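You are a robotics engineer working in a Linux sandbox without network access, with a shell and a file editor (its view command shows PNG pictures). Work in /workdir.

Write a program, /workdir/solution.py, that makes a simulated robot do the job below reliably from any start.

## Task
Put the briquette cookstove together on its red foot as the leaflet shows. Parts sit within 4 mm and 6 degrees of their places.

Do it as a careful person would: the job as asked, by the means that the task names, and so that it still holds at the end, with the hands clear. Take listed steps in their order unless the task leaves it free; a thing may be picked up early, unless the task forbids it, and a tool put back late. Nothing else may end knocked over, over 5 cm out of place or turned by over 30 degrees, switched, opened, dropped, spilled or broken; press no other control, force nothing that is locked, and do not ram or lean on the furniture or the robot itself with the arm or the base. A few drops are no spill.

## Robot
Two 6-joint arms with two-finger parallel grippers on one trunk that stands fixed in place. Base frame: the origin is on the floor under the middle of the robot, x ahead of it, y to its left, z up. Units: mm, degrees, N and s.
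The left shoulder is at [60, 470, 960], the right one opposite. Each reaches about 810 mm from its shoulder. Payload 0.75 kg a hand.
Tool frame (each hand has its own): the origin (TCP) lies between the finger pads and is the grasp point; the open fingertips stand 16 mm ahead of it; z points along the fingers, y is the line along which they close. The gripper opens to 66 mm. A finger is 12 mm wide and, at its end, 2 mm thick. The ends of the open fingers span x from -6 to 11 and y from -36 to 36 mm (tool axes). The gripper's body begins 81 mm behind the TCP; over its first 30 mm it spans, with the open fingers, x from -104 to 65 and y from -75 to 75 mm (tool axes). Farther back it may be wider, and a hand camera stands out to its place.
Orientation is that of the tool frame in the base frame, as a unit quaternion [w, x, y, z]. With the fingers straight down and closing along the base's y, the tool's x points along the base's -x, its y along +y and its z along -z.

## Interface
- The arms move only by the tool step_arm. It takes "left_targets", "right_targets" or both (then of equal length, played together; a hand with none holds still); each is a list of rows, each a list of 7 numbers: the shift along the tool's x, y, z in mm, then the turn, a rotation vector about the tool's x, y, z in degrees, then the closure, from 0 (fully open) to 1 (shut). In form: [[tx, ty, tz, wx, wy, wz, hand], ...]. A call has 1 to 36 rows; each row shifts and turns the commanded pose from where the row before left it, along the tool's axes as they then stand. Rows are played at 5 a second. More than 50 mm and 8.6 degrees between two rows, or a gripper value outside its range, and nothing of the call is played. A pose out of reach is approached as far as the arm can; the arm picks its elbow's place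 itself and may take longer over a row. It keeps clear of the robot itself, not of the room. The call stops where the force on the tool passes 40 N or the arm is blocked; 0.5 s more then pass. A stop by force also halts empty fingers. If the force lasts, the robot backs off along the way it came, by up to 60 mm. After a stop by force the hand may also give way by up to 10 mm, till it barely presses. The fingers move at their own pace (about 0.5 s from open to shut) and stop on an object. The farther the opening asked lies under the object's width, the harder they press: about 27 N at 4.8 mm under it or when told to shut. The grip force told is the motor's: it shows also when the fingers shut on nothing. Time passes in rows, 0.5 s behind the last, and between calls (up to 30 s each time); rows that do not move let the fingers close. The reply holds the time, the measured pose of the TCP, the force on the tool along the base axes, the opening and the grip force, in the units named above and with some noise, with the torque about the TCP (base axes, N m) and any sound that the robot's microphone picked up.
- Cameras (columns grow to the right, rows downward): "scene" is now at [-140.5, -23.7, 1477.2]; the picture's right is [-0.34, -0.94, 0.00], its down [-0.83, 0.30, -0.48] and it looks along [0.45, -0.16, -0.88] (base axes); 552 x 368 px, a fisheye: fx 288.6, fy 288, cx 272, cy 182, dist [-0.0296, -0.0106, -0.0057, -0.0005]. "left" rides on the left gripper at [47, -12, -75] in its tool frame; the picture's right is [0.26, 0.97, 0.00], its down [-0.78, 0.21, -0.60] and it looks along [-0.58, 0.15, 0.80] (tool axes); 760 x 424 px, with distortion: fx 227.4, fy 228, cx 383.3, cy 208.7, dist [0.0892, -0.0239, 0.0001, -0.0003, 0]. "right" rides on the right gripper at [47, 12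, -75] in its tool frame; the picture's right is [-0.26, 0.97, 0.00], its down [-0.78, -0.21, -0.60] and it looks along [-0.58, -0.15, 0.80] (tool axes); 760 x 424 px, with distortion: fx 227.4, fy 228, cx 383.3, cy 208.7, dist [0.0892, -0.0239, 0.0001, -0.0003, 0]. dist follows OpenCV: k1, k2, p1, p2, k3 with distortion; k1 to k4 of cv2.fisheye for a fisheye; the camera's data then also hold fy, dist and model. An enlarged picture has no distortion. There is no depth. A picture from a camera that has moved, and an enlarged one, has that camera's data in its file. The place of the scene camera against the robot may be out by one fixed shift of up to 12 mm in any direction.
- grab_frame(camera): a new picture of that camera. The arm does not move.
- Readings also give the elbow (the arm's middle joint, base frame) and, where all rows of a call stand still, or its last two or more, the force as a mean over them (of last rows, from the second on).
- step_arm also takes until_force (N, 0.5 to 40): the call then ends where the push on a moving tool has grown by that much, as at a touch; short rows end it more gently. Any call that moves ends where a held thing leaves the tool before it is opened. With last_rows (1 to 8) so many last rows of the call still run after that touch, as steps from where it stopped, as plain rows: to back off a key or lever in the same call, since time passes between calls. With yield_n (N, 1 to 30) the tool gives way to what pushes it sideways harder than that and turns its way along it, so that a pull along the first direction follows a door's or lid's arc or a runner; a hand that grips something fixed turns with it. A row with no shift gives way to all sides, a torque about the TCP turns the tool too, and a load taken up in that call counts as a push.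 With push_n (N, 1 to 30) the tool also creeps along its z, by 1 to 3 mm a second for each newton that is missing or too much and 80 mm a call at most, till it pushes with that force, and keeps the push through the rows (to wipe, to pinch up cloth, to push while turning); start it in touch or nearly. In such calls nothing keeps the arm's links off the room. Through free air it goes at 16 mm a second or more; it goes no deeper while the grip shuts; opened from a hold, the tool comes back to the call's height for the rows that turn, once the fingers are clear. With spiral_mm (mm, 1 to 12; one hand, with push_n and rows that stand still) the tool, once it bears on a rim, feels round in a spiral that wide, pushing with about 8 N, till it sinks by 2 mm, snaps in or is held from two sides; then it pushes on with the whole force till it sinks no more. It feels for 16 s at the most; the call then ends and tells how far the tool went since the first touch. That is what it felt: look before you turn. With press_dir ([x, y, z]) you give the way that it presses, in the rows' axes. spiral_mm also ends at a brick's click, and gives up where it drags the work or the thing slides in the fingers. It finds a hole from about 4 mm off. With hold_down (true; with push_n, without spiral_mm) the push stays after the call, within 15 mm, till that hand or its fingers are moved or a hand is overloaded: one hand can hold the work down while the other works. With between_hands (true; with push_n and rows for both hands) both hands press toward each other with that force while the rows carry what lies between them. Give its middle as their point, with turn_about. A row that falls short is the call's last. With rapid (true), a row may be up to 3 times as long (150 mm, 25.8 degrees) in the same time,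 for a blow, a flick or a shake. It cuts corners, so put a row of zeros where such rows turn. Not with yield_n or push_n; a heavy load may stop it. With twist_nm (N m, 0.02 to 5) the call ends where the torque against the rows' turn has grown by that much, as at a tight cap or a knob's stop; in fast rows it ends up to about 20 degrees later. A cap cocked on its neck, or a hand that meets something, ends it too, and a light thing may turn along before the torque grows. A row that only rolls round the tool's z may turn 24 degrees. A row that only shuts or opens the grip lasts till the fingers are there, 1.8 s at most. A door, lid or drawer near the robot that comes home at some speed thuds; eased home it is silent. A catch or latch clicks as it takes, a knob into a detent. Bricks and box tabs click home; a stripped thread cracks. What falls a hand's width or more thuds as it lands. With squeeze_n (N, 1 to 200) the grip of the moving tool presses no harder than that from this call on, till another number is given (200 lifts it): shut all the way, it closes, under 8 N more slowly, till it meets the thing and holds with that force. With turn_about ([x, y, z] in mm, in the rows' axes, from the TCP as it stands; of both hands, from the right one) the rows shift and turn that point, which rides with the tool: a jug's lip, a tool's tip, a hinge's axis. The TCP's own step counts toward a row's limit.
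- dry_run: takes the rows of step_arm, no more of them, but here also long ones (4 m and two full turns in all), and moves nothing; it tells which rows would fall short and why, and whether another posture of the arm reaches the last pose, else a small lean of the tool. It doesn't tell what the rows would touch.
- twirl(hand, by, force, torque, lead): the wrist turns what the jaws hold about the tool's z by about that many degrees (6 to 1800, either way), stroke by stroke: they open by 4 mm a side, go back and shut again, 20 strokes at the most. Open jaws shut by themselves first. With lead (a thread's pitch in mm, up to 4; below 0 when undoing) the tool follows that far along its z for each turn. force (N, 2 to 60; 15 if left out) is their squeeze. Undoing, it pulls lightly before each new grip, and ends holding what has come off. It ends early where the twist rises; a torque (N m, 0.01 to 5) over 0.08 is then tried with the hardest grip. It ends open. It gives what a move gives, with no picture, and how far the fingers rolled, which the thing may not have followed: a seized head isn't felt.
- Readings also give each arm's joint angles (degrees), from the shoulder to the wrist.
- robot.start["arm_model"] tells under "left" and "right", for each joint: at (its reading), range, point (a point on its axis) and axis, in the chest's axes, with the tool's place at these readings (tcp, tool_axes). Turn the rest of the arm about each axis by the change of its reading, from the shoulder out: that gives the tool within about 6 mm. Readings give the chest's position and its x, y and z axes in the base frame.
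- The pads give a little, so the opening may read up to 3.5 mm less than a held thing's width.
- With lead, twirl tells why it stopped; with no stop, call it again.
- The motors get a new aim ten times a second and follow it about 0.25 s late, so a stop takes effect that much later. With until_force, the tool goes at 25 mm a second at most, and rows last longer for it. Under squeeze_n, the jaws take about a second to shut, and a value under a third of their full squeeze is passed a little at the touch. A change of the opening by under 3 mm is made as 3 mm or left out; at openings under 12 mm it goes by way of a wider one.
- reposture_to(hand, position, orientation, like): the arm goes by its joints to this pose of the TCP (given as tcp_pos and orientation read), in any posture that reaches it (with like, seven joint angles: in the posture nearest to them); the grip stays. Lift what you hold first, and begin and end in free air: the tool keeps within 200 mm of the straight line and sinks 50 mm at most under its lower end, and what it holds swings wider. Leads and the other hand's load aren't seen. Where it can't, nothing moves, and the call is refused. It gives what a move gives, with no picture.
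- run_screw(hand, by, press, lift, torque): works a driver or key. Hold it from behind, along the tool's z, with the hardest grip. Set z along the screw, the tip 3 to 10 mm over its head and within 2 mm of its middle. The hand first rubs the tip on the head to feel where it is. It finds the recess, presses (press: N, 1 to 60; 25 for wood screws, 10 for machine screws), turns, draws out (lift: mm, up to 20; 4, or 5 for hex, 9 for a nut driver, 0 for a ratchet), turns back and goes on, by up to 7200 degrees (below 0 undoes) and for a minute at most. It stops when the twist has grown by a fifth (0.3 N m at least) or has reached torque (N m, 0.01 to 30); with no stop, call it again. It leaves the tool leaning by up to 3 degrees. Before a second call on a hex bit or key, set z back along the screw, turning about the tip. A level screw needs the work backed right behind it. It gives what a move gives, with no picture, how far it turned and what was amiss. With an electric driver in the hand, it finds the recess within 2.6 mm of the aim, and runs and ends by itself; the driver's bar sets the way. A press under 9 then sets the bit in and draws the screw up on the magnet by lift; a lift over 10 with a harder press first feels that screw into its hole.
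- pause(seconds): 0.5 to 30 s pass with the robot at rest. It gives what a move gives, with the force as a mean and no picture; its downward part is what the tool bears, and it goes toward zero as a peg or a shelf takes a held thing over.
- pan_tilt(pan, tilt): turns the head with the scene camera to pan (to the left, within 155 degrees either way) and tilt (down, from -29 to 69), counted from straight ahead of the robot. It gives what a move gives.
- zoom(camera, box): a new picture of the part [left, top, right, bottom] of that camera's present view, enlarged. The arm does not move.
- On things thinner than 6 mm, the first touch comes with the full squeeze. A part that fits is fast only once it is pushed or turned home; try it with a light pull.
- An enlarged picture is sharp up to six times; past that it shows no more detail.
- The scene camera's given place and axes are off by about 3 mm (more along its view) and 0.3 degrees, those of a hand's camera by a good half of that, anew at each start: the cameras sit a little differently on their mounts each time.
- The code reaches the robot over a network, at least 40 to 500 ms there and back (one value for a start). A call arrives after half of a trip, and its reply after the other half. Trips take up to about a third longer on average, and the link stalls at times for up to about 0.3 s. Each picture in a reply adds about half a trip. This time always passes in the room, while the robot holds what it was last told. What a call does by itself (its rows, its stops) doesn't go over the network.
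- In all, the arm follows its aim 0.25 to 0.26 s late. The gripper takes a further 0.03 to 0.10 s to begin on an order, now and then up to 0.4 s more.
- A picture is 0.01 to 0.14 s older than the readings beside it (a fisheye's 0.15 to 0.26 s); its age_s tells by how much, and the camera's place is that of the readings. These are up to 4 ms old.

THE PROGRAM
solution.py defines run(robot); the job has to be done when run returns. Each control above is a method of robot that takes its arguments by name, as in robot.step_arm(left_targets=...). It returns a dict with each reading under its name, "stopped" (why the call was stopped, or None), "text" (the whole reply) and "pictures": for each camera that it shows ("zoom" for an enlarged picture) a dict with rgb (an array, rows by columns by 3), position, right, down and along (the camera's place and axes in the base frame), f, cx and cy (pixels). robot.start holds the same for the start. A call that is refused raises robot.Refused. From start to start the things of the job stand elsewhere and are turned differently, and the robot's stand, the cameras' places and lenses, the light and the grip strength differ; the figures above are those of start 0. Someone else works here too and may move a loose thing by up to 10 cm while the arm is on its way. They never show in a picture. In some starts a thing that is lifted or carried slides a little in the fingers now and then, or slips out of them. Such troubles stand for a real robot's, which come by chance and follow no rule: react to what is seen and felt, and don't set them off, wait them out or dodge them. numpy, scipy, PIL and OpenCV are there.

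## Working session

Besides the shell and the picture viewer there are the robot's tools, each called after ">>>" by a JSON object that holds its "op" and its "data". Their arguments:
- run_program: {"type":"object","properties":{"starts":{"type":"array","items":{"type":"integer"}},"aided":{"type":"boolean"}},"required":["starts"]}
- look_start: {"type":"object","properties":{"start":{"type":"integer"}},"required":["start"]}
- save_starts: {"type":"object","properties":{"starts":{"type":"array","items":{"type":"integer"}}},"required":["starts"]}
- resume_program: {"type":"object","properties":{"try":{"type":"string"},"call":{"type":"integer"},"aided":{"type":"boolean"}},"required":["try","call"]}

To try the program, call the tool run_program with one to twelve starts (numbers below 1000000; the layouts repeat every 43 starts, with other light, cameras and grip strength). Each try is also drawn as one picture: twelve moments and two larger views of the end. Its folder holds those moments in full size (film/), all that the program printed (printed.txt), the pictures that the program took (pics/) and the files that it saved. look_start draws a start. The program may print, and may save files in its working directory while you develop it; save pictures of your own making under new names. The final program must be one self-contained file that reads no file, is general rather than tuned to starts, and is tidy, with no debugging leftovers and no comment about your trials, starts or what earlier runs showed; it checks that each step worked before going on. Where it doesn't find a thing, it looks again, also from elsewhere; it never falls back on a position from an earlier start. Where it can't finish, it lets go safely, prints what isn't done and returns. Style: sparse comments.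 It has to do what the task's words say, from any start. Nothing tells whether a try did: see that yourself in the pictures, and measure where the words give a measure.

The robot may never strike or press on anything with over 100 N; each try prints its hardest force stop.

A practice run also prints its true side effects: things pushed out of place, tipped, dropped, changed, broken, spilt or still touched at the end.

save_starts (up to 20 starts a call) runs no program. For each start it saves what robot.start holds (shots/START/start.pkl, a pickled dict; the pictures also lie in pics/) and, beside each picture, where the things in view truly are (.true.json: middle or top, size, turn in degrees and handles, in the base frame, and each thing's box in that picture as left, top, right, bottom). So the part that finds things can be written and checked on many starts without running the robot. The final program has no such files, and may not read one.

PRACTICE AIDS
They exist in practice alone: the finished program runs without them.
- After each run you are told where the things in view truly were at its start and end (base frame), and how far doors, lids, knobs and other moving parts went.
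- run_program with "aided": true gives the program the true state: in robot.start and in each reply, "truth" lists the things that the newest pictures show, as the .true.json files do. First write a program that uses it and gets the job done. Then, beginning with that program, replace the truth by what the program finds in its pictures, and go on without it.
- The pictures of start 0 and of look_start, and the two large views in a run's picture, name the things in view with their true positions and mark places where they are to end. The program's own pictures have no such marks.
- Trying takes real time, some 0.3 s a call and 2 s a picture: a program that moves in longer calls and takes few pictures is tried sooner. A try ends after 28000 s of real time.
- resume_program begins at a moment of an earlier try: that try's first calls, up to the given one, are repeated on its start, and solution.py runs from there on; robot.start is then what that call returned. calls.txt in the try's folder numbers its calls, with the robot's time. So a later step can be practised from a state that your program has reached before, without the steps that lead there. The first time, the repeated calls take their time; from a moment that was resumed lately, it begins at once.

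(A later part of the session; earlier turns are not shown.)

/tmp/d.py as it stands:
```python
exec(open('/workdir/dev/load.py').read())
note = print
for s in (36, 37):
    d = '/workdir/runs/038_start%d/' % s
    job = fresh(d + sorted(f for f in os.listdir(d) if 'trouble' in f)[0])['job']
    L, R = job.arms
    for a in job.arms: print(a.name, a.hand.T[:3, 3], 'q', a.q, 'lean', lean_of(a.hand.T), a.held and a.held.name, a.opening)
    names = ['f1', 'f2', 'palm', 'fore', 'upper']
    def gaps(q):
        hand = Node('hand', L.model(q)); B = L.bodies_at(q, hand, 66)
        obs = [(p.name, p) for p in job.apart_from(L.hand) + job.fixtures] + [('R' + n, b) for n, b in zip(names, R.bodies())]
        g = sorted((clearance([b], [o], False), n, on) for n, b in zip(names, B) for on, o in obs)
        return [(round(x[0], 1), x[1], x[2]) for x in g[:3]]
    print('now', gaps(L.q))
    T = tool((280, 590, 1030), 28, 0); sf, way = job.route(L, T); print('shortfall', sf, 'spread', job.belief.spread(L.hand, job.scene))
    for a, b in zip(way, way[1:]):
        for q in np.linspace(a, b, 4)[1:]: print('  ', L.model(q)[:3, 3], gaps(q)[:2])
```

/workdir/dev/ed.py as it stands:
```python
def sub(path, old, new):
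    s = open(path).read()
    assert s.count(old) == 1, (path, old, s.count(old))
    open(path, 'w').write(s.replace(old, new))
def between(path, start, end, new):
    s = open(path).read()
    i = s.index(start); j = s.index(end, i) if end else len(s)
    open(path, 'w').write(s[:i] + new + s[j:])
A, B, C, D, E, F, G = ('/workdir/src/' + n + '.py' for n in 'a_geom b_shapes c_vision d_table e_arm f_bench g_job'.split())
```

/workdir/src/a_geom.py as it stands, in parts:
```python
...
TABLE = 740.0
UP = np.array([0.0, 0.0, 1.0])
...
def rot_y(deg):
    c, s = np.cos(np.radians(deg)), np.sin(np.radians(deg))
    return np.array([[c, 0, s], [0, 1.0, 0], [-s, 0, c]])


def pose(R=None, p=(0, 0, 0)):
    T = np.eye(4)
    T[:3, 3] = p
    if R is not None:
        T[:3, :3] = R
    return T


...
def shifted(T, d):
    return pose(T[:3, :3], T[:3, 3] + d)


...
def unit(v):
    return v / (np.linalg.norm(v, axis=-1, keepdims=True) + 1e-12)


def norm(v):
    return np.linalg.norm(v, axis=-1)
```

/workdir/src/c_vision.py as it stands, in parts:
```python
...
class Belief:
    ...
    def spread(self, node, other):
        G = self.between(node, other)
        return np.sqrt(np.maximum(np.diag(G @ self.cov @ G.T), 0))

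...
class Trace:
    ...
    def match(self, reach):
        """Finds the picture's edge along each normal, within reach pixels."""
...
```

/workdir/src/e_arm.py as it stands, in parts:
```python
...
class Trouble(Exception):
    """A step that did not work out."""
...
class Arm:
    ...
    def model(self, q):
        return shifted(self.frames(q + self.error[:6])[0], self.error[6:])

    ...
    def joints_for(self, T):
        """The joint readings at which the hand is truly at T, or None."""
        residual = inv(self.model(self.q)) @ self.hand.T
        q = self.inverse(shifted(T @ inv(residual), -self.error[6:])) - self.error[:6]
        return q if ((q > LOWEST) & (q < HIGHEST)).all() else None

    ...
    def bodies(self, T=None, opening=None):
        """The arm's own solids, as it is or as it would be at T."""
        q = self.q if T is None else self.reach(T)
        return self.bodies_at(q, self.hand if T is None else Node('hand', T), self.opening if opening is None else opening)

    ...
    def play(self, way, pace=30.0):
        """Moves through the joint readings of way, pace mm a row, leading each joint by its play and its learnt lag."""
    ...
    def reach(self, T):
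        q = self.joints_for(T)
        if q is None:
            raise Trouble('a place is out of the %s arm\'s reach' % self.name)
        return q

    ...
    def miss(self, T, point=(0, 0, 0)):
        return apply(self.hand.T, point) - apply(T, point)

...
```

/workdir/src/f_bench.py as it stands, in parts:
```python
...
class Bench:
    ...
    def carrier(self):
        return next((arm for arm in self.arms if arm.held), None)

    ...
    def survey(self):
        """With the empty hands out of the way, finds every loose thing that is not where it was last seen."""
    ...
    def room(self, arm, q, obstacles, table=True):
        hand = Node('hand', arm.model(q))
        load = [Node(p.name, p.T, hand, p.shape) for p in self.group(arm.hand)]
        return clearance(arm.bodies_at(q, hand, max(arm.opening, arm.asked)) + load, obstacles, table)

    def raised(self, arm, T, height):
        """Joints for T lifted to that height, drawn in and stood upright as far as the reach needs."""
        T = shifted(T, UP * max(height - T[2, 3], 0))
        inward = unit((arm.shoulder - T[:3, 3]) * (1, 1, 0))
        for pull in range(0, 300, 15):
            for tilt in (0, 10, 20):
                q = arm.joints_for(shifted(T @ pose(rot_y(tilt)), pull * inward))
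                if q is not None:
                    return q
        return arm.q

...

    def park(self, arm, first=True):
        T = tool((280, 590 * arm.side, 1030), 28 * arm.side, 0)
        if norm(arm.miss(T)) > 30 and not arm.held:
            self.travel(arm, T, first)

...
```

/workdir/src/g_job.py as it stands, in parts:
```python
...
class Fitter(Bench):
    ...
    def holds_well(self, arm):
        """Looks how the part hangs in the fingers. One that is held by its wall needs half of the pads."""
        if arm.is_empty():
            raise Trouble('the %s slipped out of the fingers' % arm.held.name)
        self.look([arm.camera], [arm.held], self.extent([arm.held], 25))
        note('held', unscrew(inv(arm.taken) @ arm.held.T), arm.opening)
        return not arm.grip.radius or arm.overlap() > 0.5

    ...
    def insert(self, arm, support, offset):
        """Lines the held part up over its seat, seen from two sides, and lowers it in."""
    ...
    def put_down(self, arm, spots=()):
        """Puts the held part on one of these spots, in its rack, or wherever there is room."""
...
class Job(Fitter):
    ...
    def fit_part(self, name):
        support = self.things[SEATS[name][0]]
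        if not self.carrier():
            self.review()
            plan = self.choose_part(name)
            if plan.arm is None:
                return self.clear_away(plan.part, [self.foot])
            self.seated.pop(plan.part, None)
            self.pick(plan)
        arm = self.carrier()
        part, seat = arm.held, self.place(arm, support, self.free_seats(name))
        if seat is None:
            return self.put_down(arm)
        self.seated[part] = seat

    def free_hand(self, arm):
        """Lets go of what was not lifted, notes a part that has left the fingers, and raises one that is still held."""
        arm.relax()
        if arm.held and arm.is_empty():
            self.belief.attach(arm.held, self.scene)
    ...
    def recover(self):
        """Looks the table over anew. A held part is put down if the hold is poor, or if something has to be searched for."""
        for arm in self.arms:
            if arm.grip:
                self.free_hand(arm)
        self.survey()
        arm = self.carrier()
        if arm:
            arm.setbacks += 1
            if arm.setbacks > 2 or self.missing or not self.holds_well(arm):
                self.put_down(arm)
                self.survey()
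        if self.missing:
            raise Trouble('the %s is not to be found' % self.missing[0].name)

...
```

```bash
cd /workdir && export OMP_NUM_THREADS=1 OPENBLAS_NUM_THREADS=1; cat > /tmp/e.py <<'EOF'
exec(open('/workdir/dev/ed.py').read())
between(F, "    def raised(self, arm, T, height):", "    def park(self, arm, first=True):", '''    def raised(self, arm, T, height, back=0):
        """Joints for T lifted to that height and drawn back by so much, or further and more upright as the reach needs."""
        T = shifted(T, UP * max(height - T[2, 3], 0))
        inward = unit((arm.shoulder - T[:3, 3]) * (1, 1, 0))
        for pull, tilt in product(range(back, 300, 15), (0, 10, 20)):
            q = arm.joints_for(shifted(T @ pose(rot_y(tilt)), pull * inward))
            if q is not None:
                return q
        return arm.q

    def route(self, arm, T):
        """The lowest way to T that keeps well clear, and by how much it falls short of that. A hemmed-in hand backs out first."""
        goal, obstacles = arm.reach(T), self.obstacles(arm)
        wanted = (30 if arm.held else 18) + (1.5 * norm(self.belief.spread(arm.hand, self.scene)[:3]) if self.scene else 0)
        ends = [(arm.model(q)[:3, 3], self.room(arm, q, obstacles)) for q in (arm.q, goal)]
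        far, best = norm(arm.miss(T)[:2]) > 120, (np.inf, None)
        lowest = max(min(arm.hand.T[2, 3], T[2, 3]), TABLE + 145 * (far and not arm.held))
        for (back, shortfall), rise in product(((0, 0), (50, 3), (100, 3)), (0, 30, 60, 90, 120, 160, 200, 250, 300)):
            if best[0] <= shortfall:
                break
            height = lowest + rise
            way = [arm.q, *(self.raised(arm, arm.hand.T, z, back) for z in (0, height)), self.raised(arm, T, height), goal]
            if far:
                way.insert(3, self.raised(arm, arm.model((way[2] + way[3]) / 2), height))
            for a, b in zip(way, way[1:]):
                for q in np.linspace(a, b, int(np.abs(b - a).max() / 2.5) + 2)[1:]:
                    p = arm.model(q)[:3, 3]
                    needed = min(wanted, *(gap + 0.2 * norm((p - end)[:2]) - 2 for end, gap in ends))
                    shortfall = max(shortfall, needed - self.room(arm, q, obstacles))
            best = min(best, (shortfall, way), key=lambda w: w[0])
        return best

    def travel(self, arm, T, first=True):
        """Goes to T, after sending the other arm away if it is in the way or would be hemmed in."""
        goal, other = arm.reach(T), self.other(arm)
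        if first and self.room(arm, goal, other.bodies(), False) < 30:
            self.park(other, False)
        shortfall, way = self.route(arm, T)
        if first and shortfall > 2:
            self.park(other, False)
            shortfall, way = self.route(arm, T)
        if shortfall > 10:
            raise Trouble('there is no clear way for the %s hand' % arm.name)
        arm.play([b for a, b in zip(way, way[1:]) if np.abs(b - a).max() > 0.3] or [goal], 16 if arm.held else 30)
        arm.free_lag = arm.lag

''')
between(G, "        self.survey()\n        arm = self.carrier()\n", "        if self.missing:\n            raise Trouble('the %s is not to be found'", '''        arm = self.carrier()
        if arm:
            arm.setbacks += 1
            with suppress(Trouble):
                self.survey()
                if arm.setbacks < 3 and not self.missing and self.holds_well(arm):
                    return
            self.put_down(arm)
        self.survey()
''')
EOF
python /tmp/e.py; sed -i 's/print(.  ., L.model(q)\[:3, 3\], gaps(q)\[:2\])/print("  ", L.model(q)[:3, 3], gaps(q)[0])/; s/np.linspace(a, b, 4)/np.linspace(a, b, 3)/' /tmp/d.py; python /tmp/d.py
cat > dev/stack.py <<'EOF'
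import sys, glob, re, numpy as np
from scipy.spatial.transform import Rotation as Ro
rows = []
for f in sorted(sum([glob.glob('/workdir/runs/%s_start*/log.txt' % r) for r in sys.argv[1:]], [])):
    P = {}
    for l in open(f).read().split('\n')[-17:]:
        m = re.match(r'\s*\d+\s+\d+ (\w+) \[(.*)\]\s*$', l)
        if m and m[1] not in ('left', 'right'): P.setdefault(m[1], []).append(np.array(m[2].split(), float))
    if P['ring'][0][2] < 850: continue
    foot = P['foot'][0]; yaw = lambda v: Ro.from_rotvec(np.radians(v[3:])).as_euler('zyx', degrees=True)[0]
    fy = yaw(foot); off = lambda n: np.hypot(*(P[n][0] - foot)[:2])
    e = [min(np.hypot(*(r[:2] - foot[:2] - 40 * np.array([np.cos(a), np.sin(a)]))) for a in np.radians(fy + np.array([0, 120, 240]))) for r in P['rest']]
    rows.append([off('grate'), off('jacket'), off('ring'), (yaw(P['ring'][0]) - fy + 60) % 120 - 60, max(e)])
    print(f.split('/')[3], np.round(rows[-1], 1))
print(np.round(np.percentile(np.abs(rows), (50, 90, 100), axis=0), 1))
EOF
python dev/stack.py 034 035 036 038
```

```text
left [405.9  95.2 858.9] q [-40.6  28.   95.4 -30.4  41.8  65.5] lean 152.52295013196013 None 65.9
right [412.1 -37.3 981.3] q [ 50.3  36.2  51.8   3.9  83.5 -23.9] lean 171.7483836365049 ring 43.7
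now [(np.float64(23.8), 'palm', 'ring'), (np.float64(29.3), 'palm', 'Rpalm'), (np.float64(45.4), 'fore', 'Rpalm')]
shortfall 3 spread [0.5 0.7 0.5 0.1 0.1 0.2]
   [389.4 113.6 859. ] (np.float64(30.5), 'palm', 'Rpalm')
   [371.9 132.4 858.6] (np.float64(33.7), 'palm', 'Rpalm')
   [372.  132.1 871.6] (np.float64(21.9), 'palm', 'Rpalm')
   [371.9 132.4 884.6] (np.float64(17.6), 'palm', 'Rpalm')
   [418.3 259.7 929.2] (np.float64(79.4), 'upper', 'platform')
   [415.7 392.1 967.4] (80.0, 'f1', 'Rf1')
   [ 366.1  508.4 1000.7] (80.0, 'f1', 'Rf1')
   [ 279.5  589.7 1029.9] (80.0, 'f1', 'Rf1')
   [ 279.5  589.7 1029.9] (80.0, 'f1', 'Rf1')
   [ 279.5  589.7 1029.9] (80.0, 'f1', 'Rf1')
left [409.7 113.1 861.4] q [-39.7  31.5  84.8 -15.9  59.8  74.6] lean 164.51602793315564 None 65.7
right [352.7 -61.5 975.8] q [ 55.2  31.4  60.9  -0.6  86.7 -24.4] lean 178.8218659702581 ring 43.7
now [(np.float64(16.6), 'palm', 'Rpalm'), (np.float64(43.9), 'palm', 'ring'), (np.float64(65.8), 'fore', 'Rpalm')]
shortfall 3.995219026763472 spread [0.6 0.6 0.5 0.1 0.1 0.2]
   [392.5 130.8 861.8] (np.float64(15.6), 'palm', 'Rpalm')
   [374.3 149.2 861.4] (np.float64(18.0), 'palm', 'Rpalm')
   [374.4 149.  873.2] (np.float64(17.7), 'palm', 'Rpalm')
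   [374.3 149.2 885. ] (np.float64(17.5), 'palm', 'Rpalm')
   [418.7 279.4 933. ] (np.float64(77.8), 'upper', 'platform')
   [412.  408.4 973.4] (80.0, 'f1', 'Rf1')
   [ 361.3  516.7 1005.8] (80.0, 'f1', 'Rf1')
   [ 280.   589.5 1030.1] (80.0, 'f1', 'Rf1')
   [ 280.   589.5 1030.1] (80.0, 'f1', 'Rf1')
   [ 280.   589.5 1030.1] (80.0, 'f1', 'Rf1')
034_start69 [0.5 0.9 1.2 0.8 1.7]
034_start70 [0.7 1.4 1.9 0.4 2.6]
034_start71 [0.2 1.  1.6 0.3 1.9]
034_start72 [ 0.   0.8  1.6 -0.5  2. ]
034_start86 [ 0.5  1.5  2.6 -0.3  2.9]
034_start87 [ 0.2  0.9  1.4 -0.5  1.9]
034_start88 [ 0.7  0.4  1.1 -1.5  2.3]
034_start89 [ 0.5  0.3  0.3 -0.5  0.7]
034_start90 [ 0.1  0.9  2.  -0.3  2.5]
034_start91 [ 0.1  0.6  0.4 -0.8  0.8]
034_start92 [0.  0.8 1.4 0.6 2. ]
034_start93 [0.5 0.4 0.9 1.3 1.8]
035_start100 [0.8 1.1 1.6 0.3 2. ]
035_start101 [0.3 0.9 1.9 0.2 2.2]
035_start102 [ 0.3  1.   1.7 -0.1  2. ]
035_start103 [0.2 1.  1.2 0.3 1.5]
035_start104 [0.2 0.4 0.7 0.2 1. ]
035_start105 [ 0.6  0.9  1.6 -0.3  2. ]
035_start94 [ 0.2  0.9  1.2 -0.1  1.5]
035_start95 [0.  0.6 1.2 0.2 1.6]
035_start96 [ 0.4  0.5  1.4 -0.3  1.8]
035_start97 [0.1 0.9 1.5 0.2 1.9]
035_start98 [ 0.7  0.7  0.9 -0.8  1.2]
035_start99 [ 0.4  1.   1.9 -0.2  2.2]
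036_start106 [ 0.   0.7  1.4 -3.3  3.7]
036_start107 [ 0.1  0.7  1.3 -0.4  1.8]
036_start108 [ 0.2  0.9  1.7 -0.2  1.9]
036_start109 [ 0.6  1.2  1.8 -0.5  2.4]
036_start110 [ 0.3  1.   1.8 -0.2  2.1]
036_start111 [0.1 0.9 1.3 0.1 1.5]
036_start112 [0.5 0.3 0.8 0.  1.2]
036_start113 [0.8 0.2 0.9 0.5 1.6]
036_start114 [ 0.2  1.   1.8 -0.8  2.3]
036_start115 [ 0.5  1.3  2.  -1.1  2.6]
036_start129 [ 0.   0.8  1.1 -1.1  2.1]
036_start130 [0.1 0.4 0.8 0.3 1.3]
038_start33 [ 0.3  0.4  0.9 -0.8  1.5]
038_start34 [0.6 1.2 2.  0.2 2.4]
[[0.3 0.9 1.4 0.3 1.9]
 [0.7 1.2 1.9 1.1 2.5]
 [0.8 1.5 2.6 3.3 3.7]]
```

```bash
cd /workdir && ls && cat mk.sh && wc -l src/*.py && ls bak
```

```text
bak
dev
lay.py
mk.sh
pics
runs
shots
solution.py
src
src_old
start0
#!/bin/bash
cd /workdir
if [ "$1" = final ]; then cat src/[a-y]_*.py | grep -vE '^\s*note\(' > solution.py
else cat src/[a-y]_*.py dev/hook.py $@ > solution.py; fi
python -c "import ast;ast.parse(open('/workdir/solution.py').read())"
   102 src/a_geom.py
   211 src/b_shapes.py
   389 src/c_vision.py
    74 src/d_table.py
   238 src/e_arm.py
   462 src/f_bench.py
   610 src/g_job.py
  2086 total
final_037.py
src_011
src_012
src_019
src_022
src_023
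src_024
src_028
src_034
src_036
src_037
```

```bash
cd /workdir && cat src/g_job.py
```

```text
# ---------------------------------------------------------------- handling the parts

# A grip: how far off the part's axis, the width gripped, the opening to come with, the heights that the pads span,
# the headings worth trying, how much less it is liked than the part's best, and how far it is shifted along the heading.
Grip = namedtuple('Grip', 'radius width opening top low headings dislike shift', defaults=[0])
GRIPS = dict(
    cup=[Grip(0, 58, 66, 22, 8, [0], 0), Grip(27.6, 2.8, 22, 22, 8, [0], 2)],
    pillar=[Grip(0, 12, 32, 51, 30, [0], 0)],
    grate=[Grip(42.2, 8.3, 26, 17, 7.5, range(0, 120, 15), 0)],
    liner=[Grip(33, 8, 24, 72, 52, [0], 0), Grip(33, 8, 25, 72, 61, [0], 3)],
    jacket=[Grip(48.5, 3, 20, 100, 77, [0], 0), Grip(48.5, 3, 20, 100, 85, [0], 2)],
    ring=[Grip(0, 44, 66, 31, 18, [0], 0, 2.5), Grip(0, 44, 66, 31, 18, [60], 0, -2.5),
          Grip(20, 4, 18, 31, 17, (75, 90, 105), 3)],
    rest=[Grip(0, 6, 24, 39.7, 24, [0], 0), Grip(0, 42, 58, 39.7, 28, [90], 1)])
LYING_GRIPS = dict(
    pillar=[Grip(0, 12, 32, 10, 2.2, (0, 180), 0), Grip(0, 12, 21, 10, 2.2, (0, 180), 2),
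            Grip(0, 12, 24, 10, 2.2, (0, 180), 3, 14), Grip(0, 12, 24, 10, 2.2, (0, 180), 3, -14)],
    rest=[Grip(0, 42, 58, 6, 2.2, (0, 180), 0), Grip(0, 42, 51, 6, 2.2, (0, 180), 2),
          Grip(0, 20.2, 29, 6, 2.2, [0], 3, -22), Grip(0, 20.2, 29, 6, 2.2, [180], 3, 22)])
SOCKET_GRIP = Grip(0, 22, 44, 32, 18, range(0, 360, 15), 0)
# Of each part: how far above its seat it meets the rim, how far above it is carried in, and the turn that leaves it the same.
Kind = namedtuple('Kind', 'entry carry period')
KINDS = dict(cup=Kind(3.6, 35, 15), pillar=Kind(17.3, 48, 15), grate=Kind(12, 42, 120), liner=Kind(13.6, 44, 15),
             jacket=Kind(13.3, 92, 15), ring=Kind(7.6, 38, 120), rest=Kind(13, 38, 180))
Plan = namedtuple('Plan', 'cost arm part grip G')


def grip_pose(grip, heading, side, tilt):
    T = tool(rot_z(heading) @ (grip.shift, grip.radius * side, (grip.top + grip.low) / 2), heading, tilt)
    ahead = ((grip.top - grip.low) / 2 - 5 * np.sin(np.radians(abs(tilt)))) / np.cos(np.radians(tilt))
    return T @ pose(p=ahead * UP - TIP)


def ways_to_hold(part):
    """Each grip on the part as it stands, leans or lies, with its tilt and the hand's pose on the part."""
    lean = lean_of(part.world())
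    grips = [(grip, np.eye(4)) for grip in GRIPS[part.name]]
    if lean > 20:
        grips += [(grip, inv(LAYS[part.name])) for grip in LYING_GRIPS.get(part.name, [])]
    for grip, frame in grips:
        for heading, side, tilt in product(grip.headings, (1, -1) if grip.radius else (1,), range(-54 * (lean > 10), 55, 9)):
            yield grip, tilt, frame @ grip_pose(grip, heading, side, tilt)


def upright(T):
    return flat(*T[:3, 3], yaw_of(T))


class Fitter(Bench):
    # ------------------------------------------------------------ choosing grips

    def turns(self, arm, part, G, W, lift):
        """The part's alike turns at W, from the easiest on the arm."""
        turns = [flat(0, 0, 0, a) for a in range(0, 360, KINDS[part.name].period)]
        return sorted(((max(arm.strain(shifted(W @ S @ G, UP * z)) for z in (0, lift)), S) for S in turns), key=lambda t: t[0])

    def crowding(self, arm, poses, opening, obstacles):
        """A cost for how near the hand comes to things, infinite if it touches them."""
        if any(arm.joints_for(T) is None for T in poses):
            return np.inf
        bodies = [body for T in poses for body in arm.bodies(T, opening)]
        gap, height = clearance(bodies, obstacles + self.fixtures, False), clearance(bodies, [])
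        return max(8 - gap, 0) / 3 if min(gap, height) > 0 else np.inf

    def best_turn(self, arm, grip, G, W, turns, others, itself=()):
        best = (np.inf, None)
        for strain, S in turns:
            if strain >= best[0]:
                break
            way = [shifted(W @ S @ G, UP * z) for z in (0, 14, 28)]
            cost = strain + self.crowding(arm, way, grip.opening, others)
            if cost < best[0] and all(clearance(arm.gripper(T, grip.opening), itself, False) > 0 for T in way):
                best = (cost, S)
        return best

    def turn_held(self, arm, seat, carry):
        G = inv(arm.held.T)
        return self.best_turn(arm, arm.grip, G, seat, self.turns(arm, arm.held, G, seat, carry), self.apart_from(arm.held))

    def plan(self, parts, seat, carry):
        """The arm, the part and the hand's pose on it that best suit both where the part stands and the seat."""
        options = []
        for arm, part in product(self.arms, parts):
            ends = (part.world(), 55), (seat, carry)
            if max(norm((W[:3, 3] - arm.shoulder)[:2]) for W, _ in ends) > 790:
                continue
            for grip, tilt, G in ways_to_hold(part):
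                if clearance(arm.gripper(G, grip.opening), [ghost(part, np.eye(4))], False) > 0:
                    turns = [self.turns(arm, part, G, *end) for end in ends]
                    cost = grip.dislike + (tilt / (20 if grip.radius else 35)) ** 2
                    options.append((cost + turns[0][0][0] + turns[1][0][0], Plan(cost, arm, part, grip, G), turns))
        best = Plan(np.inf, None, None, None, None)
        for least, (cost, arm, part, grip, G), turns in sorted(options, key=lambda o: o[0]):
            if least >= best.cost:
                break
            here, S = self.best_turn(arm, grip, G, part.world(), turns[0], [p for p in self.parts if p is not part], [part])
            if cost + here < best.cost:
                cost += here + self.best_turn(arm, grip, G, seat, turns[1], self.apart_from(part))[0]
                best = Plan(cost, arm, part, grip, S @ G) if cost < best.cost else best
        return best

    # ------------------------------------------------------------ taking hold and letting go

    def take_hold(self, arm, part, grip, G):
        """Brings the open fingers round the part, looking at it on the way, and shuts them."""
        base = part.parent if part.parent and part.parent.name in RACKS else part
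        over = self.extent([part])[:, 2].max() - apply(part.world() @ G, TIP)[2] + 12
        arm.asked = OPEN
        if base.parent is None:
            self.belief.stir(base, 3, 1)
        self.travel(arm, shifted(part.world() @ G, UP * (over + 22)))
        self.gauge(arm)
        try:
            self.look([arm.camera], [part], self.extent(self.group(base), 25))
        except Unseen:
            self.give_up_place(part)
            raise
        if clearance(arm.gripper(part.world() @ G, grip.opening), [p for p in self.parts if p is not part]) < -3:
            self.give_up_place(part)
            raise Trouble('there is no room for the fingers at the %s' % part.name)
        arm.grip, arm.asked = grip, grip.opening
        arm.descend(shifted(part.world() @ G, UP * over), 2.5, stride=16)
        self.look([arm.camera], [part], self.extent(self.group(base), 15))
        arm.descend(part.world() @ G, 1.5)
        note('at grip', arm.miss(part.world() @ G))
        arm.fingers(0)
        if not arm.is_gripping():
            raise Trouble('the fingers did not close on the %s' % part.name)

    def draw_in(self, arm):
        """The shoulder does not lift cast iron at the end of its reach, so that is first slid nearer, where there is room."""
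        out = (apply(arm.frames(arm.q)[0], -130 * UP) - arm.shoulder) * (1, 1, 0)
        if norm(out) > 585:
            goals = [shifted(arm.hand.T, 3 * UP - polar((norm(out) - 570) / np.cos(np.radians(a)), bearing(out) + a))
                     for a in (0, 15, -15, 30, -30, 45, -45)]
            goal = max((T for T in goals if arm.strain(T) < np.inf), default=goals[0],
                       key=lambda T: min(self.room(arm, arm.reach(T), self.obstacles(arm), False), 6))
            note('draw in', norm(out), arm.miss(goal), self.room(arm, arm.reach(goal), self.obstacles(arm), False))
            arm.straight(goal, 6)

    def pick(self, plan):
        _, arm, part, grip, G = plan
        note('plan', arm.name, part.name, plan.cost, 'width', grip.width, 'low', grip.low, 'tilt', 180 - lean_of(G))
        self.take_hold(arm, part, grip, G)
        origin = [part.T] if not part.parent and lean_of(part.T) < 3 and part.T[2, 3] < TABLE + 3 else []
        slid = unscrew(inv(part.world() @ G) @ arm.hand.T) * (1, 0, 1, 0, 1, 0)
        if part.parent and part.parent.name in RACKS:
            self.belief.stir(part.parent, 2, 1.5)
        arm.held, arm.taken, arm.setbacks = part, inv(G @ screw(slid)), 0
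        self.lifted.add(part)
        self.belief.reset(part, arm.taken, arm.hand)
        self.belief.loosen(part, (1.5, 1, 1.5, 2.5, 2.5, 2), arm.hand.T)
        if origin and part.shape.material == BLACK:
            self.draw_in(arm)
        arm.lift(42)
        if not self.holds_well(arm):
            self.put_down(arm, origin)
            raise Trouble('the %s slid in the fingers' % part.name)

    def holds_well(self, arm):
        """Looks how the part hangs in the fingers. One that is held by its wall needs half of the pads."""
        if arm.is_empty():
            raise Trouble('the %s slipped out of the fingers' % arm.held.name)
        self.look([arm.camera], [arm.held], self.extent([arm.held], 25))
        note('held', unscrew(inv(arm.taken) @ arm.held.T), arm.opening)
        return not arm.grip.radius or arm.overlap() > 0.5

    def let_go(self, arm):
        """Opens the fingers without a jerk and draws them up clear."""
        arm.relax()
        arm.fingers(arm.grip.opening)
        rise, arm.grip, arm.held = arm.grip.top - arm.grip.low + 28, None, None
        arm.lift(rise)

    def press_home(self, arm, aim):
        """Lowers the held part in short steps till it is down or goes no further."""
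        point, stalls = arm.held.T[:3, 3], 0
        height = arm.miss(aim(0), point)[2]
        while height > 0.8 and stalls < 2:
            arm.ease(aim(max(height - 3.5, -1.5)), point)
            before, height = height, arm.miss(aim(0), point)[2]
            stalls = stalls + 1 if before - height < 0.6 else 0
            note('   down', arm.miss(aim(0), point), arm.force)

    # ------------------------------------------------------------ putting a part on its seat

    def insert(self, arm, support, offset):
        """Lines the held part up over its seat, seen from two sides, and lowers it in."""
        part, kind, seat = arm.held, KINDS[arm.held.name], upright(support.world() @ offset)

        def aim(height):
            return shifted(upright(support.world() @ offset), UP * height) @ inv(part.T)

        def error():
            return arm.miss(aim(0), part.T[:3, 3])

        def watch(touched=False):
            self.belief.loosen(part, (1.5, 0.3, 1.5, 2, 3, 1.5) if touched else (0.3, 0.1, 0.3, 0.4, 0.4, 0.3), arm.hand.T)
            self.belief.loosen(support, touched * np.array([0.3, 0.3, 0, 0, 0, 0.7]))
            self.look(cameras, [part, support], np.vstack([self.extent([part], 12), apply(seat, base * 1.3) - UP * 10]))
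            note('align', error(), lean_of(part.world()))

        def is_in(depth):
            return error()[2] < max(kind.entry - depth, 2.2)

        base = part.shape.points[part.shape.points[:, 2] < 30]
        self.travel(arm, aim(kind.carry))
        ghosts = arm.bodies(aim(kind.entry + 6)) + arm.bodies()
        cameras = [arm.camera, self.watch(self.other(arm), apply(shifted(seat, UP * kind.entry), base), ghosts,
                                          apply(aim(kind.entry), arm.mount[:3, 3]))]
        watch()
        arm.descend(aim(kind.carry - 10), 3, part.T[:3, 3])
        for _ in range(4):
            arm.descend(aim(kind.entry + 11), 2, part.T[:3, 3])
            watch()
            arm.descend(aim(kind.entry + 3.5), 1.1, part.T[:3, 3], 4)
            watch()
            if norm(error()[:2]) > 1.4:
                arm.descend(aim(kind.entry + 3), 1.1, part.T[:3, 3], 4)
            arm.free_lag = arm.lag
            self.press_home(arm, aim)
            watch(True)
            if not is_in(8):
                arm.wiggle(3)
                note('   wiggled')
                watch(True)
                if is_in(1) and not is_in(8):
                    self.press_home(arm, aim)
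                    watch(True)
            if is_in(5):
                return cameras
            arm.relax()
            arm.straight(aim(kind.entry + 18))
        raise Trouble('the %s does not go into its place' % part.name)

    def check_seat(self, part, support, offset, cameras):
        """Looks whether the part has settled on its seat."""
        period, where = KINDS[part.name].period, inv(support.world()) @ part.world()
        views = [self.snap(camera, self.extent([part], 25)) for camera in cameras]

        def attempt(T, spread):
            self.belief.reset(part, T, support, spread)
            return self.fit(views, [part])

        def best_from(T):
            snug = attempt(offset @ flat(0, 0, 0, yaw_of(inv(offset) @ T)), (0.7, 0.7, 0.5, 1, 1, 3))
            free = attempt(T, (1.2, 1.2, 2, 2, 2, 3))
            return better(snug, free, 0.08)

        state, fit = self.belief.state(), best_from(where)
        if period == 120:
            self.belief.restore(fit.after)
            where = self.best_twist(views, [part], self.solids(), np.arange(-15, 16, 1.5))
            self.belief.restore(state)
            fit = best_from(where)
        if fit.missed:
            self.lose(part)
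            raise Trouble('the %s is not seen on its seat' % part.name)
        fit.adopt()
        off = inv(offset) @ part.T
        note('released', part.name, unscrew(off), fit.merit)
        if norm(off[:3, 3]) > 3 or max(lean_of(off), 1.2 * abs(wrap(yaw_of(off), period)) if period > 15 else 0) > 4:
            raise Trouble('the %s does not sit right' % part.name)

    def place(self, arm, support, offsets):
        """Puts the held part on one of these seats, the first if it can. Returns the seat, or None if none is within reach."""
        part, options = arm.held, [(np.inf, None)]
        for rank, offset in enumerate(offsets):
            cost, turn = self.turn_held(arm, upright(support.world() @ offset), KINDS[part.name].carry)
            if turn is not None:
                options.append((cost + 5 * rank, offset @ turn))
        seat = min(options, key=lambda o: o[0])[1]
        if seat is not None:
            cameras = self.insert(arm, support, seat)
            self.belief.attach(part, support)
            self.let_go(arm)
            self.check_seat(part, support, seat, cameras)
        return seat

    # ------------------------------------------------------------ putting a part aside

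    def free_spots(self, part, avoid=()):
        """Poses on the bare table within easy reach of the nearest arm, from the best. A slender part may lie any way round."""
        shoulder = min((arm.shoulder for arm in self.arms), key=lambda s: norm(s - part.world()[:3, 3]))
< truncated lines 287-300 >
...ack = arm.held, self.rack_of(arm.held.name)
        if rack in self.parts and not spots and self.place(arm, rack, self.vacant(part.name, rack)) is not None:
            return
        for spot in [*spots, *self.free_spots(part)]:
            turn = self.turn_held(arm, shifted(spot, UP * 6), 24)[1]
            if turn is not None:
                break
        else:
            raise Trouble('there is no room to put the %s down' % part.name)

        def aim(height):
            return shifted(spot @ turn, UP * (height - 1.5)) @ inv(part.T)

        self.travel(arm, aim(30))
        self.belief.loosen(part, (0.5, 0.1, 0.5, 0.5, 1, 0.5), arm.hand.T)
        with suppress(Trouble):
            self.look([arm.camera], [part], self.extent([part], 60))
        arm.descend(aim(8), 3, part.T[:3, 3])
        arm.free_lag = arm.lag
        self.press_home(arm, aim)
        self.set_loose(part, shifted(spot @ turn, arm.miss(aim(0), part.T[:3, 3]) * (1, 1, 0)), 3, 3)
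        self.let_go(arm)
        self.look([arm.camera], [part], self.extent([part], 25))

    def put_aside(self, part, avoid):
        """Moves the part to a free spot. Returns False if no grip serves for that."""
        if self.plan([part], part.world(), 30).arm:
            spots = self.free_spots(part, avoid)
            for spot in spots[::len(spots) // 30 + 1]:
                plan = self.plan([part], spot, 30)
                if plan.arm:
                    self.pick(plan)
                    self.put_down(plan.arm, [spot] + spots)
                    return True
        return False

    def clear_away(self, part, avoid):
        """Puts the part aside, or else a part that crowds it. If neither can be done, it may not be where it seems."""
        gaps = {p: clearance([part], [p], False) for p in self.loose() if p.name in SEATS and p is not part}
        neighbours = sorted((p for p in gaps if gaps[p] < 40), key=gaps.get)
        if not self.put_aside(part, avoid) and not any(self.put_aside(p, [part, *avoid]) for p in neighbours):
            self.give_up_place(part)
            raise Trouble('no grip on the %s serves' % part.name)


# ---------------------------------------------------------------- the job

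GYRATION = 53.0


def towed(T, socket, site, length):
    """The foot's pose after it is pulled that far towards the site by one socket, behind which it swings in."""
    for _ in range(int(np.ceil(length / 10))):
        way, lever = 10 * unit(np.r_[site - T[:2, 3], 0]), T[:3, :3] @ socket
        T = flat(*(T[:3, 3] + way), yaw_of(T) + np.degrees(np.cross(lever, way)[2] / GYRATION ** 2))
    return T


class Job(Fitter):
    def __init__(self, robot):
        super().__init__(robot)
        self.foot, self.seated = self.things['foot'], {}
        self.site, self.inspected, self.tries = None, False, Counter()

    def serving(self, rack):
        return min(self.arms, key=lambda arm: norm(arm.shoulder - self.things[rack].T[:3, 3]))

    # ------------------------------------------------------------ the foot has to stand where both arms can work

    def sweep(self, site):
        here = self.foot.T[:2, 3]
        return [ghost(self.foot, flat(*p, TABLE)) for p in np.linspace(here, site, int(norm(site - here) / 40) + 2)[1:]]

    def in_the_way(self, site):
        sweep = self.sweep(site)
        return [p for p in self.loose()
                if p is not self.foot and clearance(self.group(p), sweep, False) < (12 if p.name in RACKS else 22)]

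    def choose_site(self):
        def awkwardness(site):
            reaches = [norm(self.serving(rack).shoulder[:2] - site) for rack in RACKS]
            return (np.maximum(np.subtract(reaches, (605, 575)) / 25, 0) ** 2).sum()

        here = self.foot.T[:2, 3]
        sites = [np.array(p) for p in product(np.arange(self.map.edge + 85, 600, 10), range(-200, 200, 10))]
        best = (awkwardness(here) - 2, here)
        for cost, site in sorted(((awkwardness(s) + norm(s - here) / 150, s) for s in sites), key=lambda c: c[0]):
            if cost >= best[0]:
                break
            blocking = self.in_the_way(site)
            if cost + len(blocking) < best[0] and not any(p.name in RACKS for p in blocking):
                best = (cost + len(blocking), site)
        return best[1]

    def plan_tow(self, site):
        """The arm, the socket and the hand's pose on the foot for a pull towards the site."""
        grip, others, options = SOCKET_GRIP, self.apart_from(self.foot), []
        length, way = min(norm(site - self.foot.T[:2, 3]), 70), unit(site - self.foot.T[:2, 3])
        for a in THIRDS:
            socket = polar(SOCKET_RADIUS, a)
            path = [towed(self.foot.T, socket, site, length * k / 2) for k in range(3)]
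            swing, behind = abs(wrap(yaw_of(path[-1]) - yaw_of(path[0]))), (path[0][:2, :3] @ socket) @ way < 0
            for arm, heading, tilt in product(self.arms, grip.headings, range(0, 46, 9)):
                G = shifted(grip_pose(grip, heading, 1, tilt), socket)
                strain = max(arm.strain(shifted(T @ G, UP * z)) for T in path for z in (0, 45))
                cost = strain + swing / 25 + 3 * behind + ((tilt - 20) / 25) ** 2 - 1.5 * abs((path[1] @ G)[:2, 1] @ way)
                options.append((cost, arm, socket, G, path))
        best = (np.inf,)
        for cost, arm, socket, G, path in sorted(options, key=lambda o: o[0]):
            if cost >= best[0]:
                break
            if clearance(arm.gripper(self.foot.T @ G, grip.opening), self.group(self.foot), False) > 0:
                cost += self.crowding(arm, [T @ G for T in path], grip.opening, others)
                best = (cost, arm, socket, G) if cost < best[0] else best
        if best[0] == np.inf:
            raise Trouble('no hand gets hold of the foot')
        note('tow', best[0], best[1].name, best[2], 'tilt', 180 - lean_of(best[3]))
        return best[1:]

    def tow(self, site):
        """Slides the foot towards the site for as long as one grip serves."""
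        foot = self.foot
        arm, socket, G = self.plan_tow(site)
        self.take_hold(arm, foot, SOCKET_GRIP, G)
        arm.free_lag = arm.lag
        for _ in range(30):
            goal = towed(foot.T, socket, site, 10)
            others = [p for p in self.obstacles(arm) if not p.rides_on(foot)]
            if norm(site - foot.T[:2, 3]) < 8 or arm.strain(goal @ G) > 6 or self.room(arm, arm.reach(goal @ G), others) < 0:
                break
            inside = apply(inv(arm.hand.T) @ foot.T, socket + 25 * UP)
            arm.straight(goal @ G, 6)
            moved = apply(arm.hand.T, inside) - apply(foot.T, socket + 25 * UP)
            share = np.clip(moved[:2] @ unit(site - foot.T[:2, 3]) / 10, 0, 2)
            T = flat(0, 0, 0, yaw_of(foot.T) + share * wrap(yaw_of(goal) - yaw_of(foot.T)))
            foot.T = shifted(T, apply(foot.T, socket) + moved * (1, 1, 0) - apply(T, socket))
            self.belief.loosen(foot, (1.5, 1.5, 0, 0, 0, 3), foot.T @ pose(p=socket))
            self.look([arm.camera, self.scene], [foot], self.extent([foot], 15))
            off = apply(inv(foot.T @ G) @ arm.hand.T, (0, 0, 8)) - (0, 0, 8)
            note('   towed', foot.T[:2, 3], yaw_of(foot.T), off, arm.opening, arm.force, arm.lag)
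            if norm(off) > 8 or not arm.is_gripping():
                break
        self.let_go(arm)
        self.belief.loosen(foot, (2, 2, 0, 0, 0, 2))
        self.look([arm.camera, self.scene], [foot], self.extent([foot], 15))

    def set_foot(self):
        site = self.choose_site()
        note('site', site, 'from', self.foot.T[:2, 3], 'edge', self.map.edge)
        for _ in range(10):
            if norm(site - self.foot.T[:2, 3]) < 14:
                self.site = site
                return
            for part in self.in_the_way(site):
                if part.name in RACKS:
                    raise Trouble('the %s is in the way of the foot' % part.name)
                self.clear_away(part, self.sweep(site))
            self.review()
            self.tow(site)
        raise Trouble('the foot does not come within reach')

    # ------------------------------------------------------------ the steps of the leaflet

    def free_seats(self, name):
        """The places still to be filled, as poses on their support, from the farthest."""
        support, taken = self.things[SEATS[name][0]], [T[:3, 3] for part, T in self.seated.items() if part.name == name]
        shoulder = self.serving('block' if name == 'pillar' else 'holder').shoulder
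        return sorted((T for T in self.places(name, support) if all(norm(T[:3, 3] - p) > 20 for p in taken)),
                      key=lambda T: -norm(apply(support.world(), T[:3, 3]) - shoulder))

    def choose_part(self, name):
        """Strays go first. A seat that no grip on a spare part serves is filled from a seat that can be filled again."""
        def plan_for(parts, offset):
            return self.plan(parts, upright(support.world() @ offset), KINDS[name].carry)

        def best_of(parts):
            options = []
            for rank, offset in enumerate(self.free_seats(name)):
                if all(plan.cost > 5 * rank for plan in options):
                    plan = plan_for(parts, offset)
                    options.append(plan._replace(cost=plan.cost + 5 * rank))
            return min(options, key=lambda plan: plan.cost)

        support, spare = self.things[SEATS[name][0]], [part for part in self.stock[name] if part not in self.seated]
        spare = [part for part in spare if not part.parent or part.parent.name not in RACKS] or spare
        best = best_of(spare)
        if best.cost > 12:
            shift = best_of([part for part, seat in self.seated.items() if part.name == name and plan_for(spare, seat).arm])
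            best = shift if shift.cost + 12 < best.cost else best
        return best if best.arm else best._replace(part=spare[0])

    def fit_part(self, name):
        support = self.things[SEATS[name][0]]
        if not self.carrier():
            self.review()
            plan = self.choose_part(name)
            if plan.arm is None:
                return self.clear_away(plan.part, [self.foot])
            self.seated.pop(plan.part, None)
            self.pick(plan)
        arm = self.carrier()
        part, seat = arm.held, self.place(arm, support, self.free_seats(name))
        if seat is None:
            return self.put_down(arm)
        self.seated[part] = seat

    def free_hand(self, arm):
        """Lets go of what was not lifted, notes a part that has left the fingers, and raises one that is still held."""
        arm.relax()
        if arm.held and arm.is_empty():
            self.belief.attach(arm.held, self.scene)
            self.lose(arm.held)
            arm.held = None
        if not arm.held:
            self.let_go(arm)
        elif self.room(arm, arm.q, self.obstacles(arm)) < 5:
            arm.lift(KINDS[arm.held.name].carry)

    def recover(self):
        """Looks the table over anew. A held part is put down if the hold is poor, or if something has to be searched for."""
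        for arm in self.arms:
            if arm.grip:
                self.free_hand(arm)
        arm = self.carrier()
        if arm:
            arm.setbacks += 1
            with suppress(Trouble):
                self.survey()
                if arm.setbacks < 3 and not self.missing and self.holds_well(arm):
                    return
            self.put_down(arm)
        self.survey()
        if self.missing:
            raise Trouble('the %s is not to be found' % self.missing[0].name)

    def inspect(self):
        """Looks the finished stove over from both sides: later steps may have shifted the ring or a rest."""
        ring = self.things['ring']
        target = apply(ring.world(), ring.shape.points[ring.shape.points[:, 2] > 20])
        self.park(self.right)
        cameras = [self.watch(self.left, target, self.right.bodies(), self.right.shoulder)]
        cameras.append(self.watch(self.right, target, self.left.bodies(), cameras[0].world()[:3, 3]))
        for part in [ring, *self.stock['rest']]:
            offset = self.seated.pop(part)
            self.check_seat(part, part.parent, offset, cameras)
            self.seated[part] = offset
        self.inspected = True

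    def steps_left(self):
        strayed = self.site is None or norm(self.site - self.foot.T[:2, 3]) > 30
        steps = ['foot'] * bool(strayed and self.tries['foot'] < 5) + [name for name in SEATS if self.free_seats(name)]
        return steps + ['check'] * bool(steps or not self.inspected)

    def work(self):
        """Takes the steps in their order, recovering from what goes wrong, till one has failed too often."""
        trouble, setbacks = None, Counter()
        while self.steps_left():
            step = 'search'
            try:
                if trouble or self.missing:
                    self.recover()
                trouble, step = None, self.steps_left()[0]
                for arm in self.arms:
                    if arm.held and arm.held.name != step:
                        self.put_down(arm)
                {'foot': self.set_foot, 'check': self.inspect}.get(step, lambda: self.fit_part(step))()
            except Exception as error:
                note('TROUBLE', error, '' if isinstance(error, Trouble) else traceback.format_exc())
                print('Setback at the %s: %s.' % (step, error))
                trouble = error
                setbacks[step] += 1
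                if setbacks[step] % 4 == 2:
                    for arm in self.arms:
                        arm.distrust()
            self.tries[step] += 1
            if self.tries[step] > (6 if step == 'search' else 16):
                raise trouble or Trouble('no grip on the %s serves' % step)

    def set_down_here(self, arm):
        """Lowers what the hand holds onto whatever is under it."""
        for _ in range(60):
            before = arm.hand.T[2, 3]
            arm.ease(shifted(arm.hand.T, -6 * UP))
            if before - arm.hand.T[2, 3] < 1 and arm.force[2] > 8:
                return

    def withdraw(self):
        """Leaves both hands empty and clear of everything."""
        for arm in self.arms:
            for set_down in (self.put_down, self.put_down, self.set_down_here):
                with suppress(Exception):
                    if arm.held and not arm.is_empty():
                        set_down(arm)
                    if arm.grip:
                        self.let_go(arm)
        for arm in self.arms * 2:
            with suppress(Exception):
                if arm.grip:
                    self.let_go(arm)
                self.park(arm)


def run(robot):
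    job = Job(robot)
    try:
        job.work()
        print('The stove is assembled.')
    except Exception as error:
        note(traceback.format_exc())
        print('Stopped: %s. Not done: %s.' % (error, ', '.join(job.steps_left())))
    job.withdraw()
```

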